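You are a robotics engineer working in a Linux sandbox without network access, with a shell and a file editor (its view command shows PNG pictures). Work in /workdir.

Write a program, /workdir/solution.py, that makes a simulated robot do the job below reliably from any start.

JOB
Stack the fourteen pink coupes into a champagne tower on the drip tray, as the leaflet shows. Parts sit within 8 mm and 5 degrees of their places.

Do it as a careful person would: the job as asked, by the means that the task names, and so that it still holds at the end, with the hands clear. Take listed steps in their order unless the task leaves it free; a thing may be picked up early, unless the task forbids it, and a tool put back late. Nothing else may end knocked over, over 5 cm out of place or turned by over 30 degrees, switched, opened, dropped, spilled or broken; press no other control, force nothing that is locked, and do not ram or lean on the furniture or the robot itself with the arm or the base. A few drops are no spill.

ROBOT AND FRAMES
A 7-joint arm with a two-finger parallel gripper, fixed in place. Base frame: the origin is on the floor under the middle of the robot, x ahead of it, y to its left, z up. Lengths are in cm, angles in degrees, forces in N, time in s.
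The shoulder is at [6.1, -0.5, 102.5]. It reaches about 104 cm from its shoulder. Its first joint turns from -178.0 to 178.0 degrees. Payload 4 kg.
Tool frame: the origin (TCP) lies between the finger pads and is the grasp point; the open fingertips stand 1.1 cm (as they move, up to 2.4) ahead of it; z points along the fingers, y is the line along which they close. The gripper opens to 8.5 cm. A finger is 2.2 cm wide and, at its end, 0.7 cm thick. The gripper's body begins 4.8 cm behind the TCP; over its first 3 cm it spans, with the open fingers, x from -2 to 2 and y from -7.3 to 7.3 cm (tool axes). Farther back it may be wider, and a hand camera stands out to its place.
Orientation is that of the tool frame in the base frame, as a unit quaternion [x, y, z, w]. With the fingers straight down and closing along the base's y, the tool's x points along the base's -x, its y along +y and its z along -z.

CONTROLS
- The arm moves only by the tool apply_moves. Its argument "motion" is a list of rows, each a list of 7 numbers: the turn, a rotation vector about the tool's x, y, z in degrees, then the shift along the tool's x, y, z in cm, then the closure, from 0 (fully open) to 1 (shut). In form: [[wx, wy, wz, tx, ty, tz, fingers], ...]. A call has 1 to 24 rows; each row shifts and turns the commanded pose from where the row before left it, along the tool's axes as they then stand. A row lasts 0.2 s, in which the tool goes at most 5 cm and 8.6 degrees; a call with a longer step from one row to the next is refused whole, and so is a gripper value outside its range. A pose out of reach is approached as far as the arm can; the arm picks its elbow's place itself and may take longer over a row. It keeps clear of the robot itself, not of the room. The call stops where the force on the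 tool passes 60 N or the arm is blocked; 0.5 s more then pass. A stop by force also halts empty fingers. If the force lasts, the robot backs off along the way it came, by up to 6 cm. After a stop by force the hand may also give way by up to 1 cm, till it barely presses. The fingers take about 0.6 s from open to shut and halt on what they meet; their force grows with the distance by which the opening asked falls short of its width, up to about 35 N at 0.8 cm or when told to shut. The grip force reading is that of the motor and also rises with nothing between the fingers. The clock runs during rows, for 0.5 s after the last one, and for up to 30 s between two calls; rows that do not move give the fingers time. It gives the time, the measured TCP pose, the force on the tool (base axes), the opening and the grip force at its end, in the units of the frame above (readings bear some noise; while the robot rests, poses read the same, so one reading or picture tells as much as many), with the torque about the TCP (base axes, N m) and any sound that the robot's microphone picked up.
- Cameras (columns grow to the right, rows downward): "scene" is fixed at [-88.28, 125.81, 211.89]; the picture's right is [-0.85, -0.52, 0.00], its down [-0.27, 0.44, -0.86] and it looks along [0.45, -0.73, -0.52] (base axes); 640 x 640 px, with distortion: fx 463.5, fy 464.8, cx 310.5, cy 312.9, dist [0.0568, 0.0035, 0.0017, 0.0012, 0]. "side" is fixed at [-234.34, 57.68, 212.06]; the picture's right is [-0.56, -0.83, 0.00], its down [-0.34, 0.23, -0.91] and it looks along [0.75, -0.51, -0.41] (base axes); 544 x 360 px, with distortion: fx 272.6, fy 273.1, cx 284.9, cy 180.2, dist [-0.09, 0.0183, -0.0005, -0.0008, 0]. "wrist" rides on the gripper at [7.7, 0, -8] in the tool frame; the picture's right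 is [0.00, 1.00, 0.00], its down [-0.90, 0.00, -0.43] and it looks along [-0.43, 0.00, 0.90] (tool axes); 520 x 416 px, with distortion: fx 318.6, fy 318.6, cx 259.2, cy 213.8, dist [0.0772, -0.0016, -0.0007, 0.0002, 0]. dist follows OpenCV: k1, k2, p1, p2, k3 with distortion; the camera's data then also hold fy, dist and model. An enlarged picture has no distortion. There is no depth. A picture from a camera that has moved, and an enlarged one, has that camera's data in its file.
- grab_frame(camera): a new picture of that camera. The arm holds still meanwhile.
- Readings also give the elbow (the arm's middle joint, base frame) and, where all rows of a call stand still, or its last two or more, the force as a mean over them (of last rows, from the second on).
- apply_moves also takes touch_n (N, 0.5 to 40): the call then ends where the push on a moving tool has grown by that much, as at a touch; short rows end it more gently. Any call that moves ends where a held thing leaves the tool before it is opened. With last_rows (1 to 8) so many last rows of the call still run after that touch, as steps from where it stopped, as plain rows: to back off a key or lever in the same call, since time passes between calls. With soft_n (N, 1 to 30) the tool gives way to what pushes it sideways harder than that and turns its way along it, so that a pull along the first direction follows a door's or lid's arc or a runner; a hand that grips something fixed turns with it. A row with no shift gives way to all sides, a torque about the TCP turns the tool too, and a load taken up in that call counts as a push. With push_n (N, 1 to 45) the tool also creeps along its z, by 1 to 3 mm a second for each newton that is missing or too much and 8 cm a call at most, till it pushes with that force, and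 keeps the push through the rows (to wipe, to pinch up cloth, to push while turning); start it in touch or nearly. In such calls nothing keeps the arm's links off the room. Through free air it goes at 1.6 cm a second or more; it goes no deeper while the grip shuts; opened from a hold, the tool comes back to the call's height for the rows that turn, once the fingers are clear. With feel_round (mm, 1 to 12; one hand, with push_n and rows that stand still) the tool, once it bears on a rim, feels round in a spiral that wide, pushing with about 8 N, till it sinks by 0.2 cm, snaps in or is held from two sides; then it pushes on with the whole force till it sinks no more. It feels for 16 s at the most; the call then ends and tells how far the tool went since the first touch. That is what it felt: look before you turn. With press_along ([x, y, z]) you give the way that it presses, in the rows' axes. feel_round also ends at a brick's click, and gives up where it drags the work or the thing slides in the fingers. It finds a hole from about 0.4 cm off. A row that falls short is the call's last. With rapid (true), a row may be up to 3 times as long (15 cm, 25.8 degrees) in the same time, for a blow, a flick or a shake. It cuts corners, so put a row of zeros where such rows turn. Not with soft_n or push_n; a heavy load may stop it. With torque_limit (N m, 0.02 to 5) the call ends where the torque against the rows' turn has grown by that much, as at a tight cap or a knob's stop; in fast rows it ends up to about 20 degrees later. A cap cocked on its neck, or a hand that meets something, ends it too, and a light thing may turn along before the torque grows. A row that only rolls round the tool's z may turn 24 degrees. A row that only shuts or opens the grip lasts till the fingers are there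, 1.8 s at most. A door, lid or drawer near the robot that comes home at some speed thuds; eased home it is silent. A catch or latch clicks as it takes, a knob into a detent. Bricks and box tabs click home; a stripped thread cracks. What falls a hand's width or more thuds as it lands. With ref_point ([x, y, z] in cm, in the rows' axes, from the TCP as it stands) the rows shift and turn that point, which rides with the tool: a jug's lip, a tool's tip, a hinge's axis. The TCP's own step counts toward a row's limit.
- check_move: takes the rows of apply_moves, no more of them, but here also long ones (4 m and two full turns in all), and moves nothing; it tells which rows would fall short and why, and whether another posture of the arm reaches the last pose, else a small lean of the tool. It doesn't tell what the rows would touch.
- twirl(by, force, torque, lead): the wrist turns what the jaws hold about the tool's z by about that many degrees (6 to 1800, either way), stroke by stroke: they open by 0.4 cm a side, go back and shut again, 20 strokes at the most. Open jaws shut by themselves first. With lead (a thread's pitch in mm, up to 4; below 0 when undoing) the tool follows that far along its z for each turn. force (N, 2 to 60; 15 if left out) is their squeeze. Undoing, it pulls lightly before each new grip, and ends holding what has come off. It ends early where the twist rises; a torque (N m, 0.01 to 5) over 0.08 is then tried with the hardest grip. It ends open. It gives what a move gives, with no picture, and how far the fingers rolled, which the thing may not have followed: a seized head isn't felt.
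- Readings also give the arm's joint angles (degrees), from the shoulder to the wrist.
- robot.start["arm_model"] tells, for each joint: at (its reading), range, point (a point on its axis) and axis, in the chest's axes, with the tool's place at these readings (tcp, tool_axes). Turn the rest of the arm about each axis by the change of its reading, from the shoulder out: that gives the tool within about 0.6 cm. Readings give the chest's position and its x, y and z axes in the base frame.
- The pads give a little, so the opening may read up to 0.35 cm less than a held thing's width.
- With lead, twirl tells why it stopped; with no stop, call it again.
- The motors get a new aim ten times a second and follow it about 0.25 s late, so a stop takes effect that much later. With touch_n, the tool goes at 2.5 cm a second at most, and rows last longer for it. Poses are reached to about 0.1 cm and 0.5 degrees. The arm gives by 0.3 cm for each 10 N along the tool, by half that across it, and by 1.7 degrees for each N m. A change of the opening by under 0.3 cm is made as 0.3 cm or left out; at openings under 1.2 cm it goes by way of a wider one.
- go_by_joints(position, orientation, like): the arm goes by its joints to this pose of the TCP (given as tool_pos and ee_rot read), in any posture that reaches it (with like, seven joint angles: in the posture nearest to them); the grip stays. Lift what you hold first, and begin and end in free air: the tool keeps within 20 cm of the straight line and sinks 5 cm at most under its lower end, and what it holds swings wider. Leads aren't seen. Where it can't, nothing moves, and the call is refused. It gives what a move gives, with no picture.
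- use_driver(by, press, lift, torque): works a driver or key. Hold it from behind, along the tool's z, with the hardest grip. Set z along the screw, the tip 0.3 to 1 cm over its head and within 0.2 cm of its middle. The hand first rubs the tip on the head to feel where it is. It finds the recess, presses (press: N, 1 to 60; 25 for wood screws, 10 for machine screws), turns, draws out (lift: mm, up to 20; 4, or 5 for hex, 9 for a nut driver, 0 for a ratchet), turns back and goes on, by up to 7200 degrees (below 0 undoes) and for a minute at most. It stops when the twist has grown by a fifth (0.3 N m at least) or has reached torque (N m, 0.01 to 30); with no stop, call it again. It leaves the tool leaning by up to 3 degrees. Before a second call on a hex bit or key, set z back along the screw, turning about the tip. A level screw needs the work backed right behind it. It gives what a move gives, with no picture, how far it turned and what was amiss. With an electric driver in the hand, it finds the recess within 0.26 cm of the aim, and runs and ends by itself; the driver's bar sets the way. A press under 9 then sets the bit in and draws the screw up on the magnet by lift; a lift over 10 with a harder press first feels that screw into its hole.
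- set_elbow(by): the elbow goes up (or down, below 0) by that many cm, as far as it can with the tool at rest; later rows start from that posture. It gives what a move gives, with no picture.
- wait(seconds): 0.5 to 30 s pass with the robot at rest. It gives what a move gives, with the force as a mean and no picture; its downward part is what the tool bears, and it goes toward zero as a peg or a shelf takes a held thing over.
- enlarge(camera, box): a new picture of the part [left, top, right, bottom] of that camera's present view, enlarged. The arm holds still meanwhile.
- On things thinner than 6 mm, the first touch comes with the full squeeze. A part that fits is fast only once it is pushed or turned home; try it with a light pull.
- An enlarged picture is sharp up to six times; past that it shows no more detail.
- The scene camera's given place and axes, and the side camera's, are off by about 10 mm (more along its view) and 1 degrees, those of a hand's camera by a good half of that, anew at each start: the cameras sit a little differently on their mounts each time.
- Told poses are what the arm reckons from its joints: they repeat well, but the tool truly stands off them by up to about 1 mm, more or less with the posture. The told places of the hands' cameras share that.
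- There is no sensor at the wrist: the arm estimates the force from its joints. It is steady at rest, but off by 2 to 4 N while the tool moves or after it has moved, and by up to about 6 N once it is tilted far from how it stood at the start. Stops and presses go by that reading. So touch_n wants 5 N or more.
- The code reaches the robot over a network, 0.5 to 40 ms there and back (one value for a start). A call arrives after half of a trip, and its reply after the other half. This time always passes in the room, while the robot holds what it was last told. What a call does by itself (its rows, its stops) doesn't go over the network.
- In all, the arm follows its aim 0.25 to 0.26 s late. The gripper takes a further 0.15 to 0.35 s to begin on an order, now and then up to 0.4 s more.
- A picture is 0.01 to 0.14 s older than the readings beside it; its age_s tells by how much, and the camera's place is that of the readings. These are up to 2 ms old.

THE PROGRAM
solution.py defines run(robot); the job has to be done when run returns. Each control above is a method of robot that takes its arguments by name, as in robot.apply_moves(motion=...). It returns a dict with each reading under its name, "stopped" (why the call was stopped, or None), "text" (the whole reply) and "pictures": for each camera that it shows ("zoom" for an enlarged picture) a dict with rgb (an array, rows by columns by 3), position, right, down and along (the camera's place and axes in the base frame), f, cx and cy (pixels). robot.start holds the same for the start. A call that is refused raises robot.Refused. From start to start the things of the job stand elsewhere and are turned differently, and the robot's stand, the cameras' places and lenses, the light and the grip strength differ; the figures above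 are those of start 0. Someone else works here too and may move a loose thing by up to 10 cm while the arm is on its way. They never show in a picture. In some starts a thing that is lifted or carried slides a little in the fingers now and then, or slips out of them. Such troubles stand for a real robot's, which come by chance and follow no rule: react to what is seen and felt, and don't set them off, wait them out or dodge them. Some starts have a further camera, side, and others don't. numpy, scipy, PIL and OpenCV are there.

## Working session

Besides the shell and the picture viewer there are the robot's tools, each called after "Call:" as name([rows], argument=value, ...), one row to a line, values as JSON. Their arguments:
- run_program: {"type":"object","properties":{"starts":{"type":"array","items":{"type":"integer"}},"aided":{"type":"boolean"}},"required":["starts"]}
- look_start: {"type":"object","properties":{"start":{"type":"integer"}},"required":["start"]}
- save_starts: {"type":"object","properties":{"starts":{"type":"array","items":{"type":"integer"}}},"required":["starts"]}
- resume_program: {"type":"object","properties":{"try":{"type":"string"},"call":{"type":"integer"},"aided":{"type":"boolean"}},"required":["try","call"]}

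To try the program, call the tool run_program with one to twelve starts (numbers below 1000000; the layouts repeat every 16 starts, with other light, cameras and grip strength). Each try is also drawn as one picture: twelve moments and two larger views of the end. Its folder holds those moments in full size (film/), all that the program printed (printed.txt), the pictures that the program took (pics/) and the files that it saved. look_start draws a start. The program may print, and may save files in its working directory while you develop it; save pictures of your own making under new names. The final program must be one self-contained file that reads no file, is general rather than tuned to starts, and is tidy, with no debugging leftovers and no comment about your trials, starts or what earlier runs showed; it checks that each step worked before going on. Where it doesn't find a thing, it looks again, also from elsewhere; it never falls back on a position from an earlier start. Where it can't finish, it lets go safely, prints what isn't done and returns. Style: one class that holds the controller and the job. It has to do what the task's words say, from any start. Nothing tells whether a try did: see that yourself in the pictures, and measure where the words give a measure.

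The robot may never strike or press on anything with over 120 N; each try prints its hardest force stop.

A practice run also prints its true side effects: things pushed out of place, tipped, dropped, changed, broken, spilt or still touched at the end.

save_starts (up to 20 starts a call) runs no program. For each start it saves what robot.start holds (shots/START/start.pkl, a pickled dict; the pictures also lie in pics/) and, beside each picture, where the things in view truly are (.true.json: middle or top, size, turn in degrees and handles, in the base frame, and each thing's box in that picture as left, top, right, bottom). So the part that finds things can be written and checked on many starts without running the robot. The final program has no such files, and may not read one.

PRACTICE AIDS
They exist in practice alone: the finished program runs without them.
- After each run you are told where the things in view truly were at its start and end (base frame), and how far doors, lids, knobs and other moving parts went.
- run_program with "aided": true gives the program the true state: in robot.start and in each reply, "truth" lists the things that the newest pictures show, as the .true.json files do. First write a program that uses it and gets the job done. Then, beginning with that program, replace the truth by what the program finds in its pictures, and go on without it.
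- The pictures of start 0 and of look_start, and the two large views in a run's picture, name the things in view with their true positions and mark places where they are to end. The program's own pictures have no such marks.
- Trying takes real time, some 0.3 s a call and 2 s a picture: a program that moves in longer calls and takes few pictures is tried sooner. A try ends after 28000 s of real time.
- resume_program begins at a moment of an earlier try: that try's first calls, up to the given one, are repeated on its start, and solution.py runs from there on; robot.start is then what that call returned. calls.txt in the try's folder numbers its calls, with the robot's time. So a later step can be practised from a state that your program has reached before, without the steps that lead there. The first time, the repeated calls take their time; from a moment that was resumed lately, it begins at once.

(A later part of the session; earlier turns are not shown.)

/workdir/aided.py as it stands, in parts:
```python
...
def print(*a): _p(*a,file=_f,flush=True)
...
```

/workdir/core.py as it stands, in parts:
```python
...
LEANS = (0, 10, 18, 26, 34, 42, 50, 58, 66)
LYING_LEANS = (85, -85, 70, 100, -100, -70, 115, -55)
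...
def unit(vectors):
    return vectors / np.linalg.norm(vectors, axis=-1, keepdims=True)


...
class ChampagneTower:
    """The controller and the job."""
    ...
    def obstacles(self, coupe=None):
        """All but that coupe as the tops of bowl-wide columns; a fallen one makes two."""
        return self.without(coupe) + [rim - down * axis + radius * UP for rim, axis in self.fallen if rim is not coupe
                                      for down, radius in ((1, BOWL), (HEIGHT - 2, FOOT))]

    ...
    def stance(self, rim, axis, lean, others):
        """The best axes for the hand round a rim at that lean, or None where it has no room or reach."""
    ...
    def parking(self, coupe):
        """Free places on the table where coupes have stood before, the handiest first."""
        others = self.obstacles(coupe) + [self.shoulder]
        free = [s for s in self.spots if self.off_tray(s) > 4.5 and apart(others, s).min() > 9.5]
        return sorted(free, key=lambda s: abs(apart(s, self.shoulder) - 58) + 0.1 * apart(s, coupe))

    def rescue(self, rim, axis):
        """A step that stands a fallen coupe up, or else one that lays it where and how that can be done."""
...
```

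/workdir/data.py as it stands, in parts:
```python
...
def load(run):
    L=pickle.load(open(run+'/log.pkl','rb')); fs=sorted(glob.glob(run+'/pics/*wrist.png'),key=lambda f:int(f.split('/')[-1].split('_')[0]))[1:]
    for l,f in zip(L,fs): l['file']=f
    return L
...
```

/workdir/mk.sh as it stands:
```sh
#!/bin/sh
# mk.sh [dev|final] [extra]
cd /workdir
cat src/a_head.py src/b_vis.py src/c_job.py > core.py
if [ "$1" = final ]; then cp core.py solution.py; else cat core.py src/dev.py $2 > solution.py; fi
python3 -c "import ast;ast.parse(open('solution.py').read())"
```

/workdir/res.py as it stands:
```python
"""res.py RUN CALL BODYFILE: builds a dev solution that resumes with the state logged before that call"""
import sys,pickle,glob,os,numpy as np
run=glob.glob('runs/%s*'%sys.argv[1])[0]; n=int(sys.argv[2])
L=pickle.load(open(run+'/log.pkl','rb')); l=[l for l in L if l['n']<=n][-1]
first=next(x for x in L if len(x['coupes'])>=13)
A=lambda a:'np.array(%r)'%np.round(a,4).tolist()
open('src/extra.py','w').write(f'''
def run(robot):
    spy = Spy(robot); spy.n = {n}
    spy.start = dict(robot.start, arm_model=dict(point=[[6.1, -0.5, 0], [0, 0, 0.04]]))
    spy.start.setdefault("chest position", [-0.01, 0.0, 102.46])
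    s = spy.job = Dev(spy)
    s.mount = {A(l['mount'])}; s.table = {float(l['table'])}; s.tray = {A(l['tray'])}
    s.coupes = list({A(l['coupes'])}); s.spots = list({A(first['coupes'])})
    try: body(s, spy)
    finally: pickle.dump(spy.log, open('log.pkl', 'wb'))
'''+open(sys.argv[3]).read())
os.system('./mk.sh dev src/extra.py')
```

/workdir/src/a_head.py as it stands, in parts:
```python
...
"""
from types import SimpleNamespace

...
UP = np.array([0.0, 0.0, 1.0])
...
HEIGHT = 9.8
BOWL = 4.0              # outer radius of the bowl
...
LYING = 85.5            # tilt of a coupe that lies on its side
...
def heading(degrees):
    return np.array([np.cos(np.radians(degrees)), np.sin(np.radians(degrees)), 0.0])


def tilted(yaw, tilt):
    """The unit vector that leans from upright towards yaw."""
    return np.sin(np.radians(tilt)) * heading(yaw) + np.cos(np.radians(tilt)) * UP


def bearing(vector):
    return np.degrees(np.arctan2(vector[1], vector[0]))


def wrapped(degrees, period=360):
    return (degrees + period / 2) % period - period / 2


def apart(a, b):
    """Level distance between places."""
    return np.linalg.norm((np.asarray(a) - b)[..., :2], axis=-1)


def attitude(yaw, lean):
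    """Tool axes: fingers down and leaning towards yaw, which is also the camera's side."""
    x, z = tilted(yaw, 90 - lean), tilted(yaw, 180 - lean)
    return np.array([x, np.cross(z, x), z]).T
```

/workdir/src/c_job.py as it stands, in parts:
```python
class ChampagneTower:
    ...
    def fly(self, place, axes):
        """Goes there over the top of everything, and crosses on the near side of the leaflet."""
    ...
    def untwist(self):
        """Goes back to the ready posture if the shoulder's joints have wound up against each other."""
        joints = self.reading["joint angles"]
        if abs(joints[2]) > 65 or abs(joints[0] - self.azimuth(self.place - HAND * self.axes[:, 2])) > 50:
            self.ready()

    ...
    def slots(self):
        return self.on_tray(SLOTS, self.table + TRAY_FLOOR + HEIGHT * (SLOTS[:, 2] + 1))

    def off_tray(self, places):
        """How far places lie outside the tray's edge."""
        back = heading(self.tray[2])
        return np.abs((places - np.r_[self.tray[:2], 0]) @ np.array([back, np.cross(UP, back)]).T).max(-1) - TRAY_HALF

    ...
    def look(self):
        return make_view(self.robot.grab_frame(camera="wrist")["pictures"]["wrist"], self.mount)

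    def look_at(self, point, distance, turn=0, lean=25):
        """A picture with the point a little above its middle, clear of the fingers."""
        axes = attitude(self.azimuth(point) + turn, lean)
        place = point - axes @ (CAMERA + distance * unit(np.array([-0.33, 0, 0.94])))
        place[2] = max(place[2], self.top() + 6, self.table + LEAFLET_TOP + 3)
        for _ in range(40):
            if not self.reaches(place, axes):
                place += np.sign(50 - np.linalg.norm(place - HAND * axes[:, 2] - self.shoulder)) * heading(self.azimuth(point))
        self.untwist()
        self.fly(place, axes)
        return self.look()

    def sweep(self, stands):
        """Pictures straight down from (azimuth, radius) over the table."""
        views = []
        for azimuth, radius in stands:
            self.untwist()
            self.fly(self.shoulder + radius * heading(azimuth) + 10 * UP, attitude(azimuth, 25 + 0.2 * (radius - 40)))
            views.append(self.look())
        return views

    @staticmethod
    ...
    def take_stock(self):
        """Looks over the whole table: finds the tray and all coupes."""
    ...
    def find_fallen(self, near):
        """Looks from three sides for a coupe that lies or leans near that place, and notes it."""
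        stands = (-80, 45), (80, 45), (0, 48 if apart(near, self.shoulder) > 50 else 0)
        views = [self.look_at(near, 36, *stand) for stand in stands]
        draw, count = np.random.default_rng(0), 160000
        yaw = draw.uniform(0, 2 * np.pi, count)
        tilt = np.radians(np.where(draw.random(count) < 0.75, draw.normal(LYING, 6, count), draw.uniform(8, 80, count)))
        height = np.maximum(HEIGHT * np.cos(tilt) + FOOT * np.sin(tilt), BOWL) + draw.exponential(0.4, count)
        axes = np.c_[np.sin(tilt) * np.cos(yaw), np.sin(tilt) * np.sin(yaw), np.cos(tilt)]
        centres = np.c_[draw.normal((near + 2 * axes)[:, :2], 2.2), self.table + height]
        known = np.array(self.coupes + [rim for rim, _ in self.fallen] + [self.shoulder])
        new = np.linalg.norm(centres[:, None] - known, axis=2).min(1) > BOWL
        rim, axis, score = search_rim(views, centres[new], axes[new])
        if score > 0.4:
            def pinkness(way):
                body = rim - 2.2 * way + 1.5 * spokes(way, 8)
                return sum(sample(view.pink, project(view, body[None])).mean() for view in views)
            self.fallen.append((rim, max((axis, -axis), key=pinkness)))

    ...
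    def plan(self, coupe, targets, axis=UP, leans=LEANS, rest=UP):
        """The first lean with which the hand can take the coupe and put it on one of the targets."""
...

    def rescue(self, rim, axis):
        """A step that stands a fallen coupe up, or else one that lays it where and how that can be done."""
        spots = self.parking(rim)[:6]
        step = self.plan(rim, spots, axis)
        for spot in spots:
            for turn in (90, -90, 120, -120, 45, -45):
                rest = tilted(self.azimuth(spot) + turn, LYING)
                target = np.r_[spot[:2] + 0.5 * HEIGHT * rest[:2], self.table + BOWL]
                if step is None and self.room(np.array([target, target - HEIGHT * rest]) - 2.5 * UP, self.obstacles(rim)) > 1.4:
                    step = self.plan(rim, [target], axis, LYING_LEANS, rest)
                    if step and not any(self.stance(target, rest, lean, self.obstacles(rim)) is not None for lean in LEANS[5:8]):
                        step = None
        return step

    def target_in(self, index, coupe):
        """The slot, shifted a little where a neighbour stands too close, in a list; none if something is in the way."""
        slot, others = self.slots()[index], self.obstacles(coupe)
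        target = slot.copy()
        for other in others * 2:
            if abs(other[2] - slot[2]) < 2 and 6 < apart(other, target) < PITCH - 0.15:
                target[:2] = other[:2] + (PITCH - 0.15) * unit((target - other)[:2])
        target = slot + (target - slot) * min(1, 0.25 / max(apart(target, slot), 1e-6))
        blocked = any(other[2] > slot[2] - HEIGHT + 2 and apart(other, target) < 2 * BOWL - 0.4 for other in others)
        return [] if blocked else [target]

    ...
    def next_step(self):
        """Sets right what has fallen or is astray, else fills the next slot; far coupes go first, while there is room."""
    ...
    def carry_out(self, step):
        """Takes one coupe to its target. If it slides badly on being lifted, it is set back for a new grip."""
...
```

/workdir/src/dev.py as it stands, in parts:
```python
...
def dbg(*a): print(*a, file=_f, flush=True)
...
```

```bash
cd /workdir && for r in 016_start8 016_start13 016_start0; do echo == $r; sed -n '/TOPPLED/,$p' runs/$r/dbg.txt | cut -c1-260; done
```

```text
== 016_start8
TOPPLED at 70
      #71 apply t 145.8 [40.95, 53.04, 100.98] q [ 11  35 -52 102  27  10 -16] F [0.8, -0.1, 0.9] w 8.53 0.0  
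      #72 apply t 146.9 [37.7, 47.98, 107.0] q [ -6  29 -70 106  26  18 -17] F [-0.3, 1.4, 2.0] w 8.53 0.2  
      #73 apply t 148.0 [34.34, 42.96, 112.94] q [-28  25 -93 108  19  27 -13] F [-1.4, -0.1, 0.9] w 8.53 0.1  
      #74 go_by t 152.8 [30.83, 37.55, 114.5] q [48  1 -8 93  0 61  0] F [-1.0, 1.1, 0.9] w 8.53 0.0  
      #75 apply t 158.1 [58.44, -24.66, 113.07] q [ -6  17  28  79 -13  58  10] F [0.5, 2.6, 1.2] w 8.53 0.1  
      #76 apply t 160.6 [45.73, -47.44, 112.59] q [-28  23  35  74 -20  58  14] F [1.1, 1.4, 0.8] w 8.53 0.0  
      #78 apply t 163.8 [64.22, -21.17, 112.57] q [ -4  22  26  73 -14  57  10] F [0.7, 1.1, 1.0] w 8.53 0.0  
      #80 apply t 166.9 [67.16, 10.72, 112.51] q [20 22 16 73 -8 57  5] F [0.3, -0.3, 1.3] w 8.53 0.1  
      #82 apply t 170.1 [53.47, 39.83, 112.45] q [44 21  6 73 -3 56  2] F [0.5, 0.6, 1.2] w 8.53 0.1  
      #84 apply t 173.2 [27.18, 58.25, 112.65] q [67 22 -4 72  2 57 -1] F [0.6, -0.2, 1.0] w 8.53 0.0  
      #86 apply t 175.9 [12.97, 39.4, 112.63] q [ 68  -6 -10 102  -2  58   2] F [0.9, 0.9, 1.6] w 8.53 0.0  
      #88 apply t 178.7 [36.64, 25.68, 112.56] q [ 48  -6   8 103   1  59  -1] F [-0.7, 1.7, 0.8] w 8.53 0.0  
      #90 apply t 181.4 [46.06, -0.07, 112.47] q [ 32  -7  28 103   6  58  -5] F [-0.1, 2.5, 1.1] w 8.53 0.0  
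      #92 apply t 184.2 [36.68, -25.68, 112.53] q [ 15 -11  46 104  13  59 -13] F [2.3, 1.4, 0.7] w 8.53 0.0  
      #94 go_by t 188.5 [40.5, -28.89, 114.46] q [-28   0  13  93   0  61   0] F [-0.3, 1.7, 0.7] w 8.53 0.0  
      #95 apply t 192.6 [41.72, 17.63, 115.32] q [  29   16  -21   75   29  100 -111] F [0.4, 0.8, 1.2] w 8.53 0.0  
      #97 apply t 196.4 [38.03, 9.22, 115.35] q [ 21 -16   3 105   2  66  -1] F [1.2, 2.0, 1.5] w 8.53 0.0  
      #99 apply t 200.1 [45.61, 4.14, 115.3] q [ 14  16  37  76 -32 102 115] F [-0.6, 0.8, 1.5] w 8.53 0.0  
TOWER []
STRAYS [[42.0, 53.0, 78.0], [37.0, -44.0, 78.0], [92.0, -29.0, 78.0]]
      #101 apply t 206.8 [27.39, 58.45, 103.53] q [ 97  60  38  30  12 103 -96] F [1.4, 0.4, 0.6] w 8.53 0.1  
      #103 apply t 213.0 [52.1, 41.86, 103.68] q [  9  68 -78  33  23  99  82] F [-0.9, -0.5, 2.8] w 8.53 0.0  
      #104 apply t 214.1 [52.44, 41.46, 103.53] q [ 11  70 -78  28  23 104  86] F [-0.7, -0.3, 1.8] w 8.53 0.1  
      #106 apply t 215.3 [48.04, 37.39, 109.55] q [  2  62 -82  43  19 100  79] F [-0.2, -0.7, 1.0] w 8.53 0.0  
      #107 apply t 216.4 [43.62, 33.44, 115.53] q [ -6  55 -86  51  14 101  75] F [-0.8, 0.0, 1.8] w 8.53 0.2  
      #108 go_by t 220.9 [39.67, 29.82, 114.49] q [38  1 -3 93  0 62  0] F [-0.8, 2.2, 1.7] w 8.53 0.1  
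      #109 apply t 223.3 [32.76, 39.45, 103.58] q [ 45   1 -11 129   2   2  -2] F [0.8, -1.1, 1.9] w 8.53 0.0  
LYING [41.99 53.   77.55] [(array([41.75, 51.75, 78.02]), array([-0.23, -0.97,  0.09]))] [(array([42.87, 56.5 , 77.6 ]), np.float64(85.08071486471978))] [([42.9, 56.2, 77.6], 85)]
      #111 apply t 234.5 [54.59, -19.06, 103.43] q [  10   34   13   78   38   80 -111] F [0.7, 1.5, 1.0] w 8.53 0.0  
      #112 apply t 236.6 [47.8, -33.04, 103.49] q [  -8   44   20   60   28   94 -112] F [-0.4, 2.0, 0.9] w 8.53 0.1  
      #114 apply t 243.7 [23.49, -50.32, 103.46] q [-119   65  -84   61   21   88   78] F [0.2, 1.0, 1.6] w 8.53 0.0  
      #115 apply t 245.6 [22.95, -50.5, 103.57] q [-118   65  -84   58   21   92   81] F [1.6, -0.1, 0.8] w 8.53 0.0  
      #117 apply t 246.7 [23.01, -50.56, 109.53] q [-115   62  -86   49   20   99   79] F [0.5, 0.3, 1.6] w 8.53 0.0  
      #118 apply t 247.8 [22.95, -50.57, 115.49] q [-110   58  -85   38   18  108   77] F [0.2, 2.2, 0.8] w 8.53 0.1  
      #119 go_by t 252.4 [37.83, -31.8, 114.51] q [-50   1  -5  93   0  61   0] F [2.2, 0.2, -0.5] w 8.53 0.2  
      #120 apply t 254.6 [29.84, -33.81, 103.52] q [-53  -8   2 137   3   3  -3] F [2.0, 1.6, 0.4] w 8.53 0.1  
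LYING [ 36.99 -44.    77.55] [(array([ 37.01, -45.42,  78.37]), array([ 0.36, -0.93,  0.08]))] [(array([ 35.27, -40.86,  78.  ]), np.float64(85.59563132711797))] [([35.5, -41.2, 77.6], 85)]
STOCK True 9 12 [[52.1, -36.3, 83.8], [64.7, -13.5, 83.8], [78.3, 24.1, 83.8], [60.6, 40.5, 83.8], [44.6, 36.6, 83.8], [33.5, 46.5, 83.8], [30.8, 61.9, 83.8], [32.9, 32.8, 83.8], [50.4, -11.6, 83.8], [33.0, -12.6, 83.8], [44.6, -25.7, 83.8], [33.0, -23.5, 83.8
cpu 24.244572123
== 016_start13
TOPPLED at 72
      #73 apply t 159.9 [37.81, 47.58, 100.9] q [ 27  20 -36 109  38  17 -33] F [1.0, -3.3, -1.3] w 8.52 0.0  
      #74 apply t 161.0 [34.4, 42.61, 106.89] q [  2  10 -60 111  20  25 -16] F [2.5, -2.3, -1.1] w 8.52 0.1  
      #75 apply t 162.2 [34.4, 42.67, 112.99] q [ -8   7 -68 102   9  36  -6] F [0.8, -3.1, -1.4] w 8.52 0.1  
      #76 go_by t 165.8 [30.97, 37.47, 114.52] q [47  1 -9 92  0 62  0] F [1.8, -2.2, -0.3] w 8.52 0.1  
      #77 apply t 171.2 [58.35, -24.71, 112.81] q [ -6  17  28  79 -13  58  10] F [0.1, -2.2, 1.0] w 8.52 0.0  
      #78 apply t 173.7 [45.64, -47.46, 112.43] q [-28  23  34  74 -19  58  13] F [-0.9, 0.5, 0.7] w 8.52 0.1  
      #80 apply t 176.9 [64.27, -21.23, 112.46] q [ -4  22  26  73 -14  58  10] F [1.4, -2.1, -1.5] w 8.52 0.0  
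      #82 apply t 180.1 [67.06, 10.8, 112.49] q [20 22 16 73 -9 57  6] F [1.0, -2.4, -2.1] w 8.52 0.0  
      #84 apply t 183.2 [53.62, 39.91, 112.41] q [42 22  4 72 -2 57  2] F [1.6, -2.9, -0.6] w 8.52 0.1  
      #86 apply t 186.4 [27.21, 58.25, 112.5] q [67 22 -5 72  3 57 -2] F [0.9, -3.4, -1.4] w 8.52 0.0  
      #88 apply t 189.2 [12.98, 39.4, 112.5] q [ 67  -6 -11 103  -2  58   2] F [-0.7, -2.8, -1.7] w 8.52 0.1  
      #90 apply t 191.9 [36.72, 25.77, 112.53] q [ 47  -6   6 103   1  58  -1] F [-1.2, -1.7, -0.1] w 8.52 0.0  
      #92 apply t 194.7 [46.08, -0.02, 112.46] q [ 32  -7  28 103   6  58  -5] F [0.6, -1.4, 0.2] w 8.52 0.1  
      #94 apply t 197.5 [36.6, -25.68, 112.51] q [ 14 -11  45 104  13  59 -13] F [1.9, -1.2, 0.1] w 8.52 0.1  
      #96 go_by t 201.7 [40.44, -28.93, 114.46] q [-24   0  16  93   0  61   0] F [1.0, -0.8, 1.5] w 8.52 0.1  
      #97 apply t 206.7 [43.17, 32.89, 115.34] q [  50   28  -12   55   30  103 -103] F [0.3, -2.8, -0.3] w 8.52 0.0  
      #99 apply t 210.4 [42.27, 23.78, 115.36] q [ 20  -1 -13  94   0  63   1] F [-0.6, -1.0, -0.7] w 8.52 0.1  
      #101 apply t 214.2 [50.98, 21.11, 115.34] q [  3  29 -14  55 -18 100  95] F [0.3, -1.6, 0.0] w 8.52 0.1  
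TOWER []
STRAYS [[64.0, -16.0, 78.0], [38.0, 49.0, 78.0], [5.0, 53.0, 78.0]]
      #103 apply t 220.4 [62.93, 5.4, 106.35] q [ 54  30  46  86  18  53 -70] F [-0.1, -1.0, -1.2] w 8.52 0.1  
      #104 apply t 223.0 [65.39, -0.6, 103.56] q [ 34  58  51  42   4  97 -94] F [-0.5, -0.7, -0.3] w 8.52 0.0  
      #106 apply t 229.0 [57.57, -29.53, 103.65] q [-67  63 -66  44  10  94  86] F [1.5, -3.4, 0.1] w 8.52 0.0  
      #107 apply t 230.1 [57.43, -29.94, 103.56] q [-66  64 -66  39  10  97  88] F [0.8, -3.5, -2.0] w 8.52 0.0  
      #109 apply t 231.3 [52.17, -26.82, 109.61] q [-74  55 -70  52   6  96  85] F [2.0, -3.3, 1.8] w 8.52 0.1  
      #110 apply t 232.4 [52.18, -26.96, 115.63] q [-69  53 -69  40   4 105  82] F [1.2, -2.1, -2.5] w 8.52 0.1  
      #111 go_by t 237.2 [44.83, -22.7, 114.5] q [-36   1  -5  93   0  62   1] F [1.7, -1.7, -0.4] w 8.52 0.2  
      #112 apply t 239.6 [48.19, -11.63, 103.63] q [-21  -4  -5 134  -4   2   4] F [0.4, -3.6, -0.1] w 8.52 0.1  
LYING [ 64.   -15.99  77.6 ] [(array([ 62.53, -15.82,  78.12]), array([-1.  ,  0.01,  0.09]))] [(array([ 67.41, -15.88,  77.68]), np.float64(84.85657044223143))] [([67.1, -15.8, 77.6], 85)]
      #114 apply t 249.1 [25.3, 54.45, 103.38] q [ -77  -53 -139   48   14   93  -97] F [0.6, -3.2, -0.6] w 8.52 0.1  
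      #115 apply t 250.3 [24.03, 55.17, 103.44] q [ -77  -55 -139   45   13   95  -97] F [1.1, -3.5, 1.6] w 8.52 0.1  
      #117 apply t 251.4 [22.22, 49.36, 109.54] q [ -73  -43 -143   56   20   96  -99] F [0.6, -2.1, 1.6] w 8.52 0.1  
      #118 apply t 252.6 [22.22, 49.39, 115.51] q [ -75  -43 -143   45   21  105  -93] F [-1.0, -3.4, -0.2] w 8.52 0.0  
      #119 go_by t 265.4 [28.51, 39.03, 114.49] q [51  1 -9 93  0 61  0] F [1.0, -1.7, -0.3] w 8.52 0.1  
      #120 apply t 269.2 [49.25, 38.4, 103.56] q [ 12  53 -27  46 -22  97 104] F [-0.9, -0.5, -1.6] w 8.52 0.1  
      #122 apply t 273.0 [29.01, 35.21, 103.64] q [  4  -9 -45 136 -76  11  76] F [0.8, -2.7, -0.7] w 8.52 0.1  
LYING [38.   49.01 77.6 ] [(array([36.95, 47.97, 78.37]), array([-0.61, -0.78,  0.09]))] [(array([39.96, 51.81, 77.93]), np.float64(84.887674483055))] [([39.6, 51.8, 77.6], 85)]
      #124 apply t 277.6 [29.02, 35.1, 109.66] q [ -6 -20 -43 127 -56  31  56] F [1.0, -3.6, -1.7] w 8.52 0.1  
      #125 apply t 278.7 [29.07, 35.16, 115.68] q [ -9 -24 -39 117 -48  44  48] F [0.8, -3.5, -2.5] w 8.52 0.0  
      #126 go_by t 282.2 [30.61, 37.62, 114.51] q [50  1 -7 93  0 61  0] F [0.8, -3.2, -1.4] w 8.52 0.0  
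      #127 apply t 286.7 [-8.81, 50.38, 103.98] q [ 112   46  -35   62   58  108 -130] F [2.0, -1.4, 0.0] w 8.52 0.0  ["out of reach, approached as far as the arm can: row 15 (row 15: the arm would meet the robot's body; short by 1.3 cm and 1.0 degrees)"]
cpu 24.963081967
== 016_start0
TOPPLED at 68
      #69 apply t 147.7 [64.22, -13.9, 101.13] q [-55  39 -40  81 -16  52  20] F [-0.8, -1.7, -0.9] w 8.53 0.0  
      #70 apply t 148.8 [58.35, -12.49, 107.06] q [-62  29 -44  86 -20  58  21] F [-0.1, 0.4, -0.6] w 8.53 0.1  
      #71 apply t 150.0 [58.41, -12.52, 113.16] q [-61  26 -43  77 -20  67  16] F [-2.9, -1.0, -0.6] w 8.53 0.2  
      #72 go_by t 152.8 [49.78, -10.43, 114.45] q [-17   1  -3  93   0  61   0] F [-0.4, 0.1, 1.0] w 8.53 0.0  
      #73 apply t 156.4 [45.92, -47.54, 112.49] q [-39  22  17  73 -10  57   7] F [0.3, 0.4, 3.1] w 8.53 0.0  
      #75 apply t 159.5 [64.23, -21.22, 112.5] q [-16  21   7  73  -4  56   3] F [0.4, -3.3, 0.6] w 8.53 0.2  
      #77 apply t 162.7 [67.03, 10.79, 112.48] q [ 8 22 -3 72  2 57 -1] F [-0.9, -3.1, 0.9] w 8.53 0.0  
      #79 apply t 165.8 [53.5, 39.87, 112.43] q [ 31  22 -13  72   8  57  -5] F [0.8, -1.5, -0.6] w 8.53 0.1  
      #81 apply t 169.0 [27.1, 58.23, 112.44] q [ 56  23 -23  72  13  57  -9] F [0.2, -2.4, 0.2] w 8.53 0.1  
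      #83 apply t 171.7 [12.91, 39.37, 112.51] q [ 49  -6 -27 102  -5  58   6] F [-0.3, -0.2, 2.1] w 8.53 0.0  
      #85 apply t 174.5 [36.69, 25.74, 112.45] q [ 30  -6  -9 102  -2  58   2] F [-2.1, -0.8, 1.4] w 8.53 0.1  
      #87 apply t 177.2 [45.95, -0.02, 112.42] q [ 11  -6  10 103   2  58  -1] F [0.4, -0.5, 0.4] w 8.53 0.1  
      #89 apply t 180.0 [36.63, -25.77, 112.43] q [ -8  -8  28 104   6  58  -5] F [1.2, -0.8, 0.8] w 8.53 0.1  
STRAYS []
STOCK True 9 14 [[80.3, -5.8, 84.0], [73.9, -12.2, 84.0], [68.4, 1.2, 84.0], [63.2, 10.3, 84.0], [69.9, 33.8, 84.0], [75.9, 19.5, 84.0], [42.2, 62.8, 84.0], [32.1, 56.7, 84.0], [39.9, 47.7, 84.0], [28.2, 42.2, 84.0], [4.1, 56.9, 84.0], [12.3, 43.6, 84.0], [21.
cpu 17.727556785
```

View /workdir/start0/pics/000_scene.png

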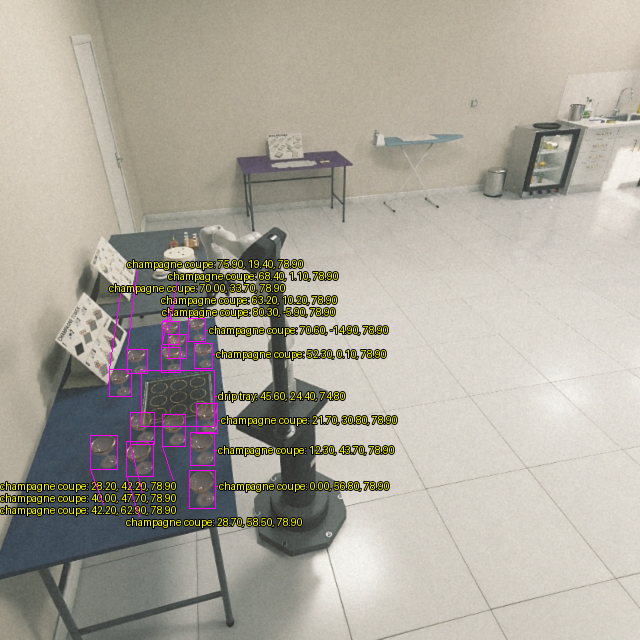

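```bash
cd /workdir && for r in runs/015_* runs/016_*; do grep CALIB $r/dbg.txt | tail -1; done
python3 - <<'E'
import re
p='src/c_job.py'; s=open(p).read()
s=s.replace('''        stands = (-80, 45), (80, 45), (0, 48 if apart(near, self.shoulder) > 50 else 0)
        views = [self.look_at(near, 36, *stand) for stand in stands]
''','''        stands = (-100, 0), (0, 42 if apart(near, self.shoulder) > 58 else 0), (100, 0)
        views = [self.look_at(near, 36, *stand) for stand in stands]
''')
s=s.replace('''        self.untwist()
        self.fly(place, axes)
        return self.look()

    def sweep(self, stands):
        """Pictures straight down from (azimuth, radius) over the table."""
        views = []
        for azimuth, radius in stands:
            self.untwist()
            self.fly(self.shoulder + radius * heading(azimuth) + 10 * UP, attitude(azimuth, 25 + 0.2 * (radius - 40)))
            views.append(self.look())
        return views
''','''        return self.look_from(place, axes)

    def sweep(self, stands):
        """Pictures straight down from (azimuth, radius) over the table."""
        return [self.look_from(self.shoulder + radius * heading(azimuth) + 10 * UP,
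                               attitude(azimuth, 25 + 0.2 * (radius - 40))) for azimuth, radius in stands]
''')
s=s.replace('''    def look_at(self, point''','''    def look_from(self, place, axes):
        """A picture from that pose, or from as near to it as the arm gets."""
        self.untwist()
        with suppress(self.Upset):
            self.fly(place, axes)
        return self.look()

    def look_at(self, point''')
open(p,'w').write(s)
p='src/a_head.py'; s=open(p).read()
s=s.replace('from types import','from contextlib import suppress\nfrom types import')
open(p,'w').write(s)
E
cat > b3.py <<'E'
def body(s, spy):
    s.coupes = []
    s.take_stock()
    while s.fallen:
        step = s.next_step()
        if step is None or step.axis is UP:
            dbg('NO RESCUE'); break
        try: s.carry_out(step)
        except s.Upset as e:
            dbg('UPSET', e); break
E
python3 res.py 016_start13 72 b3.py
```

```text
CALIB [-0.28  0.76 -0.19] [-0.29  0.37 -0.11] table 74.00 [45.6  24.5  44.97]
CALIB [-0.01  0.11 -0.76] [-0.38 -0.28 -0.18] table 74.10 [38.56 38.42 45.  ]
CALIB [-0.52  0.22  0.89] [ 0.13  0.17 -0.07] table 74.15 [ 43.49 -15.47   0.26]
CALIB [ 0.01 -0.11  0.09] [-0.29  0.21 -0.35] table 74.03 [36.89 35.85 42.12]
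CALIB [-0.54  0.51 -1.21] [-0.    0.34  0.06] table 74.05 [ 47.24 -10.28   4.13]
CALIB [ 0.3   0.44 -0.96] [-0.57 -0.82 -0.03] table 74.08 [44.9  11.09 -1.73]
CALIB [-0.35  0.45  0.4 ] [ 0.12 -0.46  0.29] table 74.04 [44.29 24.11 44.44]
CALIB [0.17 0.47 0.96] [-0.28  0.41 -0.18] table 74.06 [45.59 22.71 46.72]
CALIB [0.3  0.18 0.08] [-0.09  0.32  0.6 ] table 74.02 [48.02 -0.49  0.02]
CALIB [-0.03 -0.3   0.28] [ 0.24 -0.52 -0.24] table 74.01 [48.07 27.78 41.53]
CALIB [ 0.15  0.17 -0.61] [ 0.3  -0.84  0.1 ] table 74.14 [46.03 26.49 45.09]
CALIB [-0.2   0.37  1.08] [-0.03  0.59 -0.01] table 73.98 [51.96 -5.57 -3.28]
CALIB [ 0.18  0.23 -1.09] [ 0.18 -0.04 -0.05] table 74.23 [45.61 24.47 45.07]
CALIB [ 0.  -0.7  0.4] [-0.39  0.13 -0.34] table 74.10 [48.26 27.67 41.45]
CALIB [-0.57 -0.09  0.79] [-0.01  0.15  0.08] table 74.05 [44.87 11.21 -1.55]
```

Call:
resume_program(try="016_start13", call=72, aided=true)

```text
start 13: the program ran to its end; ended at 274 s after 52 calls; force stops 0; side effects: none; picture: runs/017_start13/film.png
truly, at the start (base frame, cm): drip tray middle [48.1, 27.7, 74.8], turned -48.0 degrees; champagne coupe middle [21.4, 31.9, 78.9], turned 130.0 degrees; champagne coupe middle [30.2, 40.6, 78.9], turned 140.0 degrees; champagne coupe middle [41.1, 53.1, 78.9], turned 131.0 degrees; champagne coupe middle [12.7, 41.1, 78.9], turned -18.0 degrees; champagne coupe middle [21.1, 49.9, 78.9], turned 151.0 degrees; champagne coupe middle [23.4, 69.1, 78.9], turned -81.0 degrees; champagne coupe middle [8.4, 60.5, 78.9], turned -165.0 degrees; champagne coupe middle [52.9, 1.0, 78.9], turned -42.0 degrees; champagne coupe middle [64.4, 7.0, 78.9], turned -132.0 degrees; champagne coupe middle [73.5, 20.9, 78.9], turned 115.0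 degrees; champagne coupe middle [58.6, -9.0, 78.9], turned 127.0 degrees; champagne coupe middle [69.5, -18.5, 78.9], turned 34.0 degrees; champagne coupe middle [79.1, -8.4, 78.9], turned -44.0 degrees
truly, at the end (base frame, cm): drip tray middle [48.1, 27.7, 74.8], turned -48.0 degrees; champagne coupe middle [21.4, 31.9, 78.9], turned 130.0 degrees; champagne coupe middle [30.2, 40.6, 78.9], turned 140.0 degrees; champagne coupe middle [39.6, 51.8, 77.6], turned 142.0 degrees; champagne coupe middle [12.7, 41.1, 78.9], turned -18.0 degrees; champagne coupe middle [21.1, 49.9, 78.9], turned 151.0 degrees; champagne coupe middle [23.4, 69.1, 78.9], turned -81.0 degrees; champagne coupe middle [3.5, 55.2, 77.6], turned -133.0 degrees; champagne coupe middle [52.9, 1.0, 78.9], turned -42.0 degrees; champagne coupe middle [64.4, 7.0, 78.9], turned -132.0 degrees; champagne coupe middle [73.5, 20.9, 78.9], turned 115.0 degrees; champagne coupe middle [58.6, -9.0, 78.9], turned 127.0 degrees; champagne coupe middle [67.1, -15.8, 77.6], turned 88.0 degrees; champagne coupe middle [79.1, -8.4, 78.9], turned -44.0 degrees
```

```bash
cd /workdir && cut -c1-250 runs/017_start13/dbg.txt | tail -42
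```

```text
      #73 apply t 159.9 [37.76, 47.6, 100.92] q [ 27  20 -36 109  37  17 -33] F [1.4, -3.2, -1.3] w 8.52 0.1  
      #74 apply t 161.0 [34.44, 42.63, 106.99] q [  2  10 -60 111  19  25 -16] F [2.7, -1.9, -1.0] w 8.52 0.0  
      #75 apply t 162.2 [34.42, 42.65, 112.96] q [ -8   7 -68 102   9  36  -6] F [1.3, -4.0, -0.8] w 8.52 0.1  
      #76 go_by t 165.9 [30.78, 37.17, 114.54] q [ 40   1 -16  93   0  61   0] F [2.0, -2.2, -0.9] w 8.52 0.1  
      #77 apply t 171.3 [58.86, -25.04, 112.88] q [-12  18  19  78  -9  58   7] F [-1.7, -1.8, 0.5] w 8.52 0.0  
      #78 apply t 173.8 [46.09, -47.94, 112.47] q [-32  23  29  72 -17  59  11] F [0.1, -0.8, -0.2] w 8.52 0.1  
      #80 apply t 177.0 [64.41, -21.62, 112.54] q [ -9  22  18  72 -11  58   8] F [2.4, -2.1, -0.4] w 8.52 0.0  
      #82 apply t 180.1 [67.13, 10.29, 112.48] q [15 21  9 73 -5 57  4] F [0.9, -2.6, -1.5] w 8.52 0.1  
      #84 apply t 183.3 [53.58, 39.35, 112.55] q [38 21 -2 73  1 57  0] F [1.4, -3.2, 0.4] w 8.52 0.1  
      #86 apply t 186.5 [27.27, 57.75, 112.58] q [ 61  22 -13  73   7  57  -4] F [0.5, -3.5, -0.7] w 8.52 0.1  
      #88 apply t 189.3 [13.03, 38.91, 112.51] q [ 58  -7 -18 103  -4  58   5] F [-0.4, -1.8, -1.2] w 8.52 0.0  
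      #90 apply t 192.0 [36.74, 25.15, 112.48] q [ 39  -6   0 103   0  58   1] F [-0.6, -1.9, -0.2] w 8.52 0.1  
      #92 apply t 194.8 [46.14, -0.51, 112.5] q [ 24  -7  22 103   4  58  -3] F [0.2, -2.0, -0.8] w 8.52 0.0  
      #94 apply t 197.6 [36.68, -26.2, 112.52] q [  8  -9  42 103   9  59  -8] F [1.9, -0.8, 0.6] w 8.52 0.2  
      #96 apply t 203.9 [43.41, 32.85, 115.21] q [ 60  28   8  56  21 100 -96] F [-0.4, -0.5, -0.2] w 8.52 0.0  
      #98 apply t 207.7 [42.34, 23.73, 115.32] q [39 -2  6 94  0 63  1] F [2.4, -2.2, -1.0] w 8.52 0.0  
      #100 apply t 211.5 [51.21, 21.15, 115.24] q [ 15  29  10  54 -29 104 102] F [0.2, -0.4, -1.5] w 8.52 0.0  
TOWER []
STRAYS [[64.0, -15.0, 78.0], [38.0, 50.0, 78.0], [4.0, 53.0, 78.0]]
      #102 apply t 217.8 [62.36, -5.54, 107.02] q [ 20  36  49  60 -23  87 -24] F [-2.7, -1.5, -0.1] w 8.52 0.1  
      #103 apply t 220.9 [62.4, -19.34, 103.54] q [  0  48  57  48 -39  99 -76] F [-1.7, -0.8, -2.4] w 8.52 0.0  
      #105 apply t 225.4 [50.31, -11.9, 103.58] q [ 54  -6  66 127  25  14 -23] F [-0.1, -3.9, -0.4] w 8.52 0.0  
      #107 apply t 226.7 [50.28, -11.96, 109.56] q [ 48 -12  53 119  30  29 -27] F [0.5, -0.9, -1.6] w 8.52 0.0  
      #108 apply t 227.8 [50.33, -11.88, 115.56] q [ 49 -16  49 110  30  42 -27] F [0.3, -2.3, 0.0] w 8.52 0.1  
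      #109 go_by t 231.4 [49.66, -11.68, 114.53] q [-2  1 13 93 -1 61  2] F [0.7, -2.4, 1.6] w 8.52 0.1  
      #110 apply t 235.7 [64.49, -11.32, 103.56] q [-11  42   2  47  -1  91  97] F [0.0, -1.1, 0.1] w 8.52 0.0  
LYING [ 64.1  -15.49  77.6 ] [(array([ 62.52, -15.81,  78.  ]), array([-1.  ,  0.02,  0.08]))] [(array([ 67.41, -15.9 ,  77.58]), np.float64(85.16832249784936))] [([67.1, -15.8, 77.6], 85)]
      #112 apply t 244.4 [41.28, 46.69, 103.73] q [ 64  41  27  51 -17  91 -86] F [-1.2, -2.4, -0.8] w 8.52 0.1  
      #114 apply t 249.1 [30.41, 37.54, 103.69] q [ 81  -3  24 128   6  13  -5] F [2.8, -1.5, 0.6] w 8.52 0.0  
      #116 apply t 254.0 [34.16, 51.13, 103.66] q [ 72  40  26  52 -17  91 106] F [0.0, -0.7, 0.5] w 8.52 0.0  
LYING [38.1  49.51 77.6 ] [(array([37.03, 47.93, 78.17]), array([-0.62, -0.78,  0.08]))] [(array([40.05, 51.78, 77.79]), np.float64(85.58989183764426))] [([39.6, 51.8, 77.6], 85)]
      #118 apply t 263.9 [9.35, 52.14, 103.7] q [ 99  31  22  68 -11  83 -78] F [-0.8, -1.0, -1.0] w 8.52 0.0  
      #119 apply t 265.3 [8.25, 51.95, 103.69] q [ 97  30  17  69  -8  82 -89] F [1.0, -0.9, 1.2] w 8.52 0.1  
      #121 apply t 269.6 [4.04, 56.77, 103.64] q [89 38 -7 55  4 88 -2] F [0.6, -0.6, -0.4] w 8.52 0.1  
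      #123 apply t 274.0 [-0.09, 51.63, 103.68] q [ 81  33 -29  68  16  83  84] F [-1.2, -2.0, -0.8] w 8.52 0.0  
LYING [ 4.1  52.51 77.6 ] [(array([ 5.48, 50.89, 78.19]), array([ 0.38, -0.92,  0.09]))] [(array([ 3.62, 55.4 , 77.73]), np.float64(84.5715310011379))] [([3.5, 55.2, 77.6], 85)]
STOCK True 9 11 [[79.2, -8.5, 83.9], [58.7, -9.1, 83.9], [64.6, 6.8, 83.9], [81.3, 7.4, 83.9], [73.6, 20.8, 83.9], [21.3, 49.8, 83.9], [23.6, 69.1, 83.9], [30.4, 40.6, 83.9], [12.8, 41.0, 83.9], [21.6, 31.9, 83.9], [53.0, 0.9, 83.9]]
NO RESCUE
```

```bash
cd /workdir && cat > off.py <<'E'
import pickle,json,glob,numpy as np,importlib,time
from core import *
np.set_printoptions(precision=2, suppress=True, linewidth=200)
def job(l):
    s=ChampagneTower.__new__(ChampagneTower)
    s.shoulder=np.array([6.1,-0.5,102.5]); s.table=l['table']; s.tray=l['tray']; s.coupes=[c.copy() for c in l['coupes']]; s.fallen=[]; s.spots=[c.copy() for c in s.coupes]; s.held=None
    return s
if __name__=='__main__':
    L=pickle.load(open('runs/017_start13/log.pkl','rb')); s=job(L[-1])
    s.fallen=[(np.array([ 62.52, -15.81,  78.  ]), unit(np.array([-1.  ,  0.02,  0.08]))),(np.array([37.03, 47.93, 78.17]), unit(np.array([-0.62, -0.78,  0.08]))),(np.array([ 5.48, 50.89, 78.19]), unit(np.array([ 0.38, -0.92,  0.09])))]
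    s.spots+=[np.array([x,y,83.8]) for x,y in ((41.1,53.1),(8.4,60.5),(69.5,-18.5))]
    for keep in (1,0):
        if not keep: s.coupes=[]
        for rim,axis in s.fallen:
            print(rim,axis,len(s.parking(rim)))
            print('  ',[(l,s.stance(rim,axis,l,s.obstacles(rim)) is not None) for l in LEANS[4:]+LYING_LEANS])
            t=time.time(); st=s.rescue(rim,axis); print('   ',st and (st.lean,st.target,st.rest),time.time()-t)
E
python3 off.py
```

```text
[ 62.52 -15.81  78.  ] [-1.    0.02  0.08] 1
   [(34, False), (42, False), (50, False), (58, False), (66, False), (85, False), (-85, False), (70, False), (100, False), (-100, False), (-70, False), (115, False), (-55, False)]
    None 0.030576467514038086
[37.03 47.93 78.17] [-0.62 -0.78  0.08] 1
   [(34, False), (42, False), (50, False), (58, False), (66, False), (85, False), (-85, True), (70, False), (100, False), (-100, True), (-70, True), (115, False), (-55, True)]
    None 0.031028032302856445
[ 5.48 50.89 78.19] [ 0.38 -0.92  0.09] 1
   [(34, False), (42, False), (50, False), (58, False), (66, False), (85, False), (-85, True), (70, False), (100, False), (-100, True), (-70, True), (115, False), (-55, True)]
    None 0.030725717544555664
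[ 62.52 -15.81  78.  ] [-1.    0.02  0.08] 12
   [(34, False), (42, False), (50, False), (58, False), (66, False), (85, False), (-85, True), (70, False), (100, False), (-100, True), (-70, True), (115, False), (-55, True)]
    None 0.03160429000854492
[37.03 47.93 78.17] [-0.62 -0.78  0.08] 11
   [(34, False), (42, False), (50, False), (58, False), (66, False), (85, False), (-85, True), (70, False), (100, False), (-100, True), (-70, True), (115, False), (-55, True)]
    None 0.03387641906738281
[ 5.48 50.89 78.19] [ 0.38 -0.92  0.09] 11
   [(34, False), (42, False), (50, False), (58, False), (66, False), (85, False), (-85, True), (70, False), (100, False), (-100, True), (-70, True), (115, False), (-55, True)]
    None 0.03341937065124512
```

```bash
cd /workdir && python3 - <<'E'
p='src/c_job.py'; s=open(p).read()
a=s.index('    def rescue(self'); b=s.index('    def target_in')
s=s[:a]+'''    def rescue(self, rim, axis):
        """A step that stands a fallen coupe up, or else one that lays it where and how that can be done."""
        spots, others = self.parking(rim)[:6], self.obstacles(rim)
        step = self.plan(rim, spots, axis)
        for spot, turn in product(spots, (60, -60, 90, -90, 120, -120)):
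            rest = tilted(self.azimuth(spot) + turn, LYING)
            target = np.r_[spot[:2] + 0.5 * HEIGHT * rest[:2], self.table + BOWL]
            ends = np.array([target, target - HEIGHT * rest])
            if (step is None and self.off_tray(ends).min() > BOWL and all(apart(ends, o).min() > 9 for o in others)
                    and any(self.stance(target, rest, lean, others) is not None for lean in LEANS[5:8])):
                step = self.plan(rim, [target], axis, LYING_LEANS, rest)
        return step

'''+s[b:]
open(p,'w').write(s)
p='src/a_head.py'; s=open(p).read()
s=s.replace('from types import','from itertools import product\nfrom types import')
open(p,'w').write(s)
E
./mk.sh dev; python3 off.py
cat > t8.py <<'E'
from off import *
import sys,collections
rng=np.random.default_rng(1)
tally=collections.Counter()
for run in sorted(glob.glob('runs/015_*'))[:12]:
    L=pickle.load(open(run+'/log.pkl','rb')); l=next(x for x in L if len(x['coupes'])>=14)
    out=''
    for k in range(14):
        s=job(l); c=s.coupes[k]; s.coupes=list(s.slots()[:13])
        for _ in range(50):
            axis=tilted(rng.uniform(0,360),LYING); rim=np.r_[c[:2]+9*axis[:2]*rng.uniform(.5,1.1),s.table+4]
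            if min(s.off_tray(rim),s.off_tray(rim-9.8*axis))>3: break
        s.fallen=[(rim,axis)]
        st=s.rescue(rim,axis)
        key='none' if st is None else ('up' if st.rest is UP else 'lay',st.lean); tally[key]+=1
        if st is None: print('  none r %.0f rel %.0f offtray %.0f'%(apart(rim,s.shoulder),wrapped(bearing(axis)-s.azimuth(rim)),s.off_tray(rim)))
print(tally)
E
time python3 t8.py
```

```text
[ 62.52 -15.81  78.  ] [-1.    0.02  0.08] 1
   [(34, False), (42, False), (50, False), (58, False), (66, False), (85, False), (-85, False), (70, False), (100, False), (-100, False), (-70, False), (115, False), (-55, False)]
    None 0.16031789779663086
[37.03 47.93 78.17] [-0.62 -0.78  0.08] 1
   [(34, False), (42, False), (50, False), (58, False), (66, False), (85, False), (-85, True), (70, False), (100, False), (-100, True), (-70, True), (115, False), (-55, True)]
    (-85, array([37.01, 55.77, 78.1 ]), array([-0.83,  0.55,  0.08])) 0.06822037696838379
[ 5.48 50.89 78.19] [ 0.38 -0.92  0.09] 1
   [(34, False), (42, False), (50, False), (58, False), (66, False), (85, False), (-85, True), (70, False), (100, False), (-100, True), (-70, True), (115, False), (-55, True)]
    (-85, array([ 4.26, 63.1 , 78.1 ]), array([-0.84,  0.53,  0.08])) 0.0561978816986084
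[ 62.52 -15.81  78.  ] [-1.    0.02  0.08] 12
   [(34, False), (42, False), (50, False), (58, False), (66, False), (85, False), (-85, True), (70, False), (100, False), (-100, True), (-70, True), (115, False), (-55, True)]
    (-85, array([66.45, 11.35, 78.1 ]), array([0.39, 0.92, 0.08])) 0.05199027061462402
[37.03 47.93 78.17] [-0.62 -0.78  0.08] 11
   [(34, False), (42, False), (50, False), (58, False), (66, False), (85, False), (-85, True), (70, False), (100, False), (-100, True), (-70, True), (115, False), (-55, True)]
    (-85, array([66.45, 11.35, 78.1 ]), array([0.39, 0.92, 0.08])) 0.04927206039428711
[ 5.48 50.89 78.19] [ 0.38 -0.92  0.09] 11
   [(34, False), (42, False), (50, False), (58, False), (66, False), (85, False), (-85, True), (70, False), (100, False), (-100, True), (-70, True), (115, False), (-55, True)]
    (-85, array([ 4.26, 63.1 , 78.1 ]), array([-0.84,  0.53,  0.08])) 0.055585622787475586
  none r 80 rel 50 offtray 30
  none r 69 rel 115 offtray 4
  none r 78 rel -69 offtray 37
  none r 78 rel -59 offtray 31
  none r 90 rel 17 offtray 29
  none r 80 rel -73 offtray 29
  none r 84 rel -45 offtray 23
  none r 87 rel 40 offtray 22
  none r 78 rel 72 offtray 37
  none r 77 rel -76 offtray 31
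  none r 88 rel 13 offtray 26
Counter({('lay', -85): 38, ('up', 42): 34, ('lay', 85): 27, ('lay', 115): 13, 'none': 11, ('up', 58): 11, ('up', 66): 11, ('up', 50): 8, ('lay', 100): 8, ('lay', -70): 7})
real	0m20.206s
user	0m19.901s
sys	0m0.055s
```

```bash
cd /workdir && cat > b3.py <<'E'
def body(s, spy):
    s.fallen=[(np.array([ 62.52, -15.81,  78.  ]), unit(np.array([-1.  ,  0.02,  0.08]))),(np.array([37.03, 47.93, 78.17]), unit(np.array([-0.62, -0.78,  0.08]))),(np.array([ 5.48, 50.89, 78.19]), unit(np.array([ 0.38, -0.92,  0.09])))]
    s.spots+=[np.array([x,y,83.8]) for x,y in ((41.1,53.1),(8.4,60.5),(69.5,-18.5))]
    while s.fallen:
        step = s.next_step()
        if step is None or step.axis is UP:
            dbg('NO RESCUE'); break
        try: s.carry_out(step)
        except s.Upset as e:
            dbg('UPSET', e); break
E
python3 res.py 017_start13 124 b3.py; tail -3 runs/017_start13/calls.txt | cut -c1-200; head -3 runs/017_start13/calls.txt | cut -c1-200; grep -n "s.spots" src/extra.py | cut -c1-300
```

```text
122 269.7 s grab_frame
123 274.0 s apply_moves
124 274.0 s grab_frame
1 1.1 s apply_moves
2 2.3 s apply_moves
3 9.2 s go_by_joints
8:    s.coupes = list(np.array([[79.2613, -8.4939, 83.9006], [58.737, -9.1821, 83.9006], [73.6407, 20.766, 83.9006], [64.5882, 6.8676, 83.9006], [81.2856, 7.3701, 83.9006], [41.3569, 53.0247, 83.9006], [23.6165, 69.0332, 83.9006], [21.2512, 49.8736, 83.9006], [30.4493, 40.6005, 83.9006], [12.8465, 4Traceback (most recent call last):
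  File "/workdir/res.py", line 5, in <module>
    first=next(x for x in L if len(x['coupes'])>=13)
StopIteration
```

```bash
cd /workdir && sed -i "s/^first=.*/first=max(L,key=lambda x:len(x['coupes']))/" res.py && python3 res.py 017_start13 124 b3.py && grep -n "s.spots" src/extra.py | cut -c1-200
```

```text
8:    s.coupes = list(np.array([[79.229, -8.4987, 83.9006], [58.7427, -9.1297, 83.9006], [64.5573, 6.8465, 83.9006], [81.259, 7.3691, 83.9006], [73.6257, 20.7613, 83.9006], [21.2739, 49.8347, 83.9006]
13:    s.spots+=[np.array([x,y,83.8]) for x,y in ((41.1,53.1),(8.4,60.5),(69.5,-18.5))]
```

Call:
resume_program(try="017_start13", call=124, aided=true)

```text
start 13: the program ran to its end; ended at 442 s after 82 calls; force stops 0; side effects: none; picture: runs/018_start13/film.png
truly, at the start (base frame, cm): drip tray middle [48.1, 27.7, 74.8], turned -48.0 degrees; champagne coupe middle [21.4, 31.9, 78.9], turned 130.0 degrees; champagne coupe middle [30.2, 40.6, 78.9], turned 140.0 degrees; champagne coupe middle [41.1, 53.1, 78.9], turned 131.0 degrees; champagne coupe middle [12.7, 41.1, 78.9], turned -18.0 degrees; champagne coupe middle [21.1, 49.9, 78.9], turned 151.0 degrees; champagne coupe middle [23.4, 69.1, 78.9], turned -81.0 degrees; champagne coupe middle [8.4, 60.5, 78.9], turned -165.0 degrees; champagne coupe middle [52.9, 1.0, 78.9], turned -42.0 degrees; champagne coupe middle [64.4, 7.0, 78.9], turned -132.0 degrees; champagne coupe middle [73.5, 20.9, 78.9], turned 115.0 degrees; champagne coupe middle [58.6, -9.0, 78.9], turned 127.0 degrees; champagne coupe middle [69.5, -18.5, 78.9], turned 34.0 degrees; champagne coupe middle [79.1, -8.4, 78.9], turned -44.0 degrees
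truly, at the end (base frame, cm): drip tray middle [48.1, 27.7, 74.8], turned -48.0 degrees; champagne coupe middle [21.4, 31.9, 78.9], turned 130.0 degrees; champagne coupe middle [30.2, 40.6, 78.9], turned 140.0 degrees; champagne coupe middle [40.9, 53.2, 78.9], turned -49.0 degrees; champagne coupe middle [12.7, 41.1, 78.9], turned -18.0 degrees; champagne coupe middle [21.1, 49.9, 78.9], turned 151.0 degrees; champagne coupe middle [23.4, 69.1, 78.9], turned -81.0 degrees; champagne coupe middle [8.2, 60.4, 78.9], turned 114.0 degrees; champagne coupe middle [52.9, 1.0, 78.9], turned -42.0 degrees; champagne coupe middle [64.4, 7.0, 78.9], turned -132.0 degrees; champagne coupe middle [58.6, -9.0, 78.9], turned 127.0 degrees; champagne coupe middle [67.1, -15.8, 77.6], turned 88.0 degrees
```

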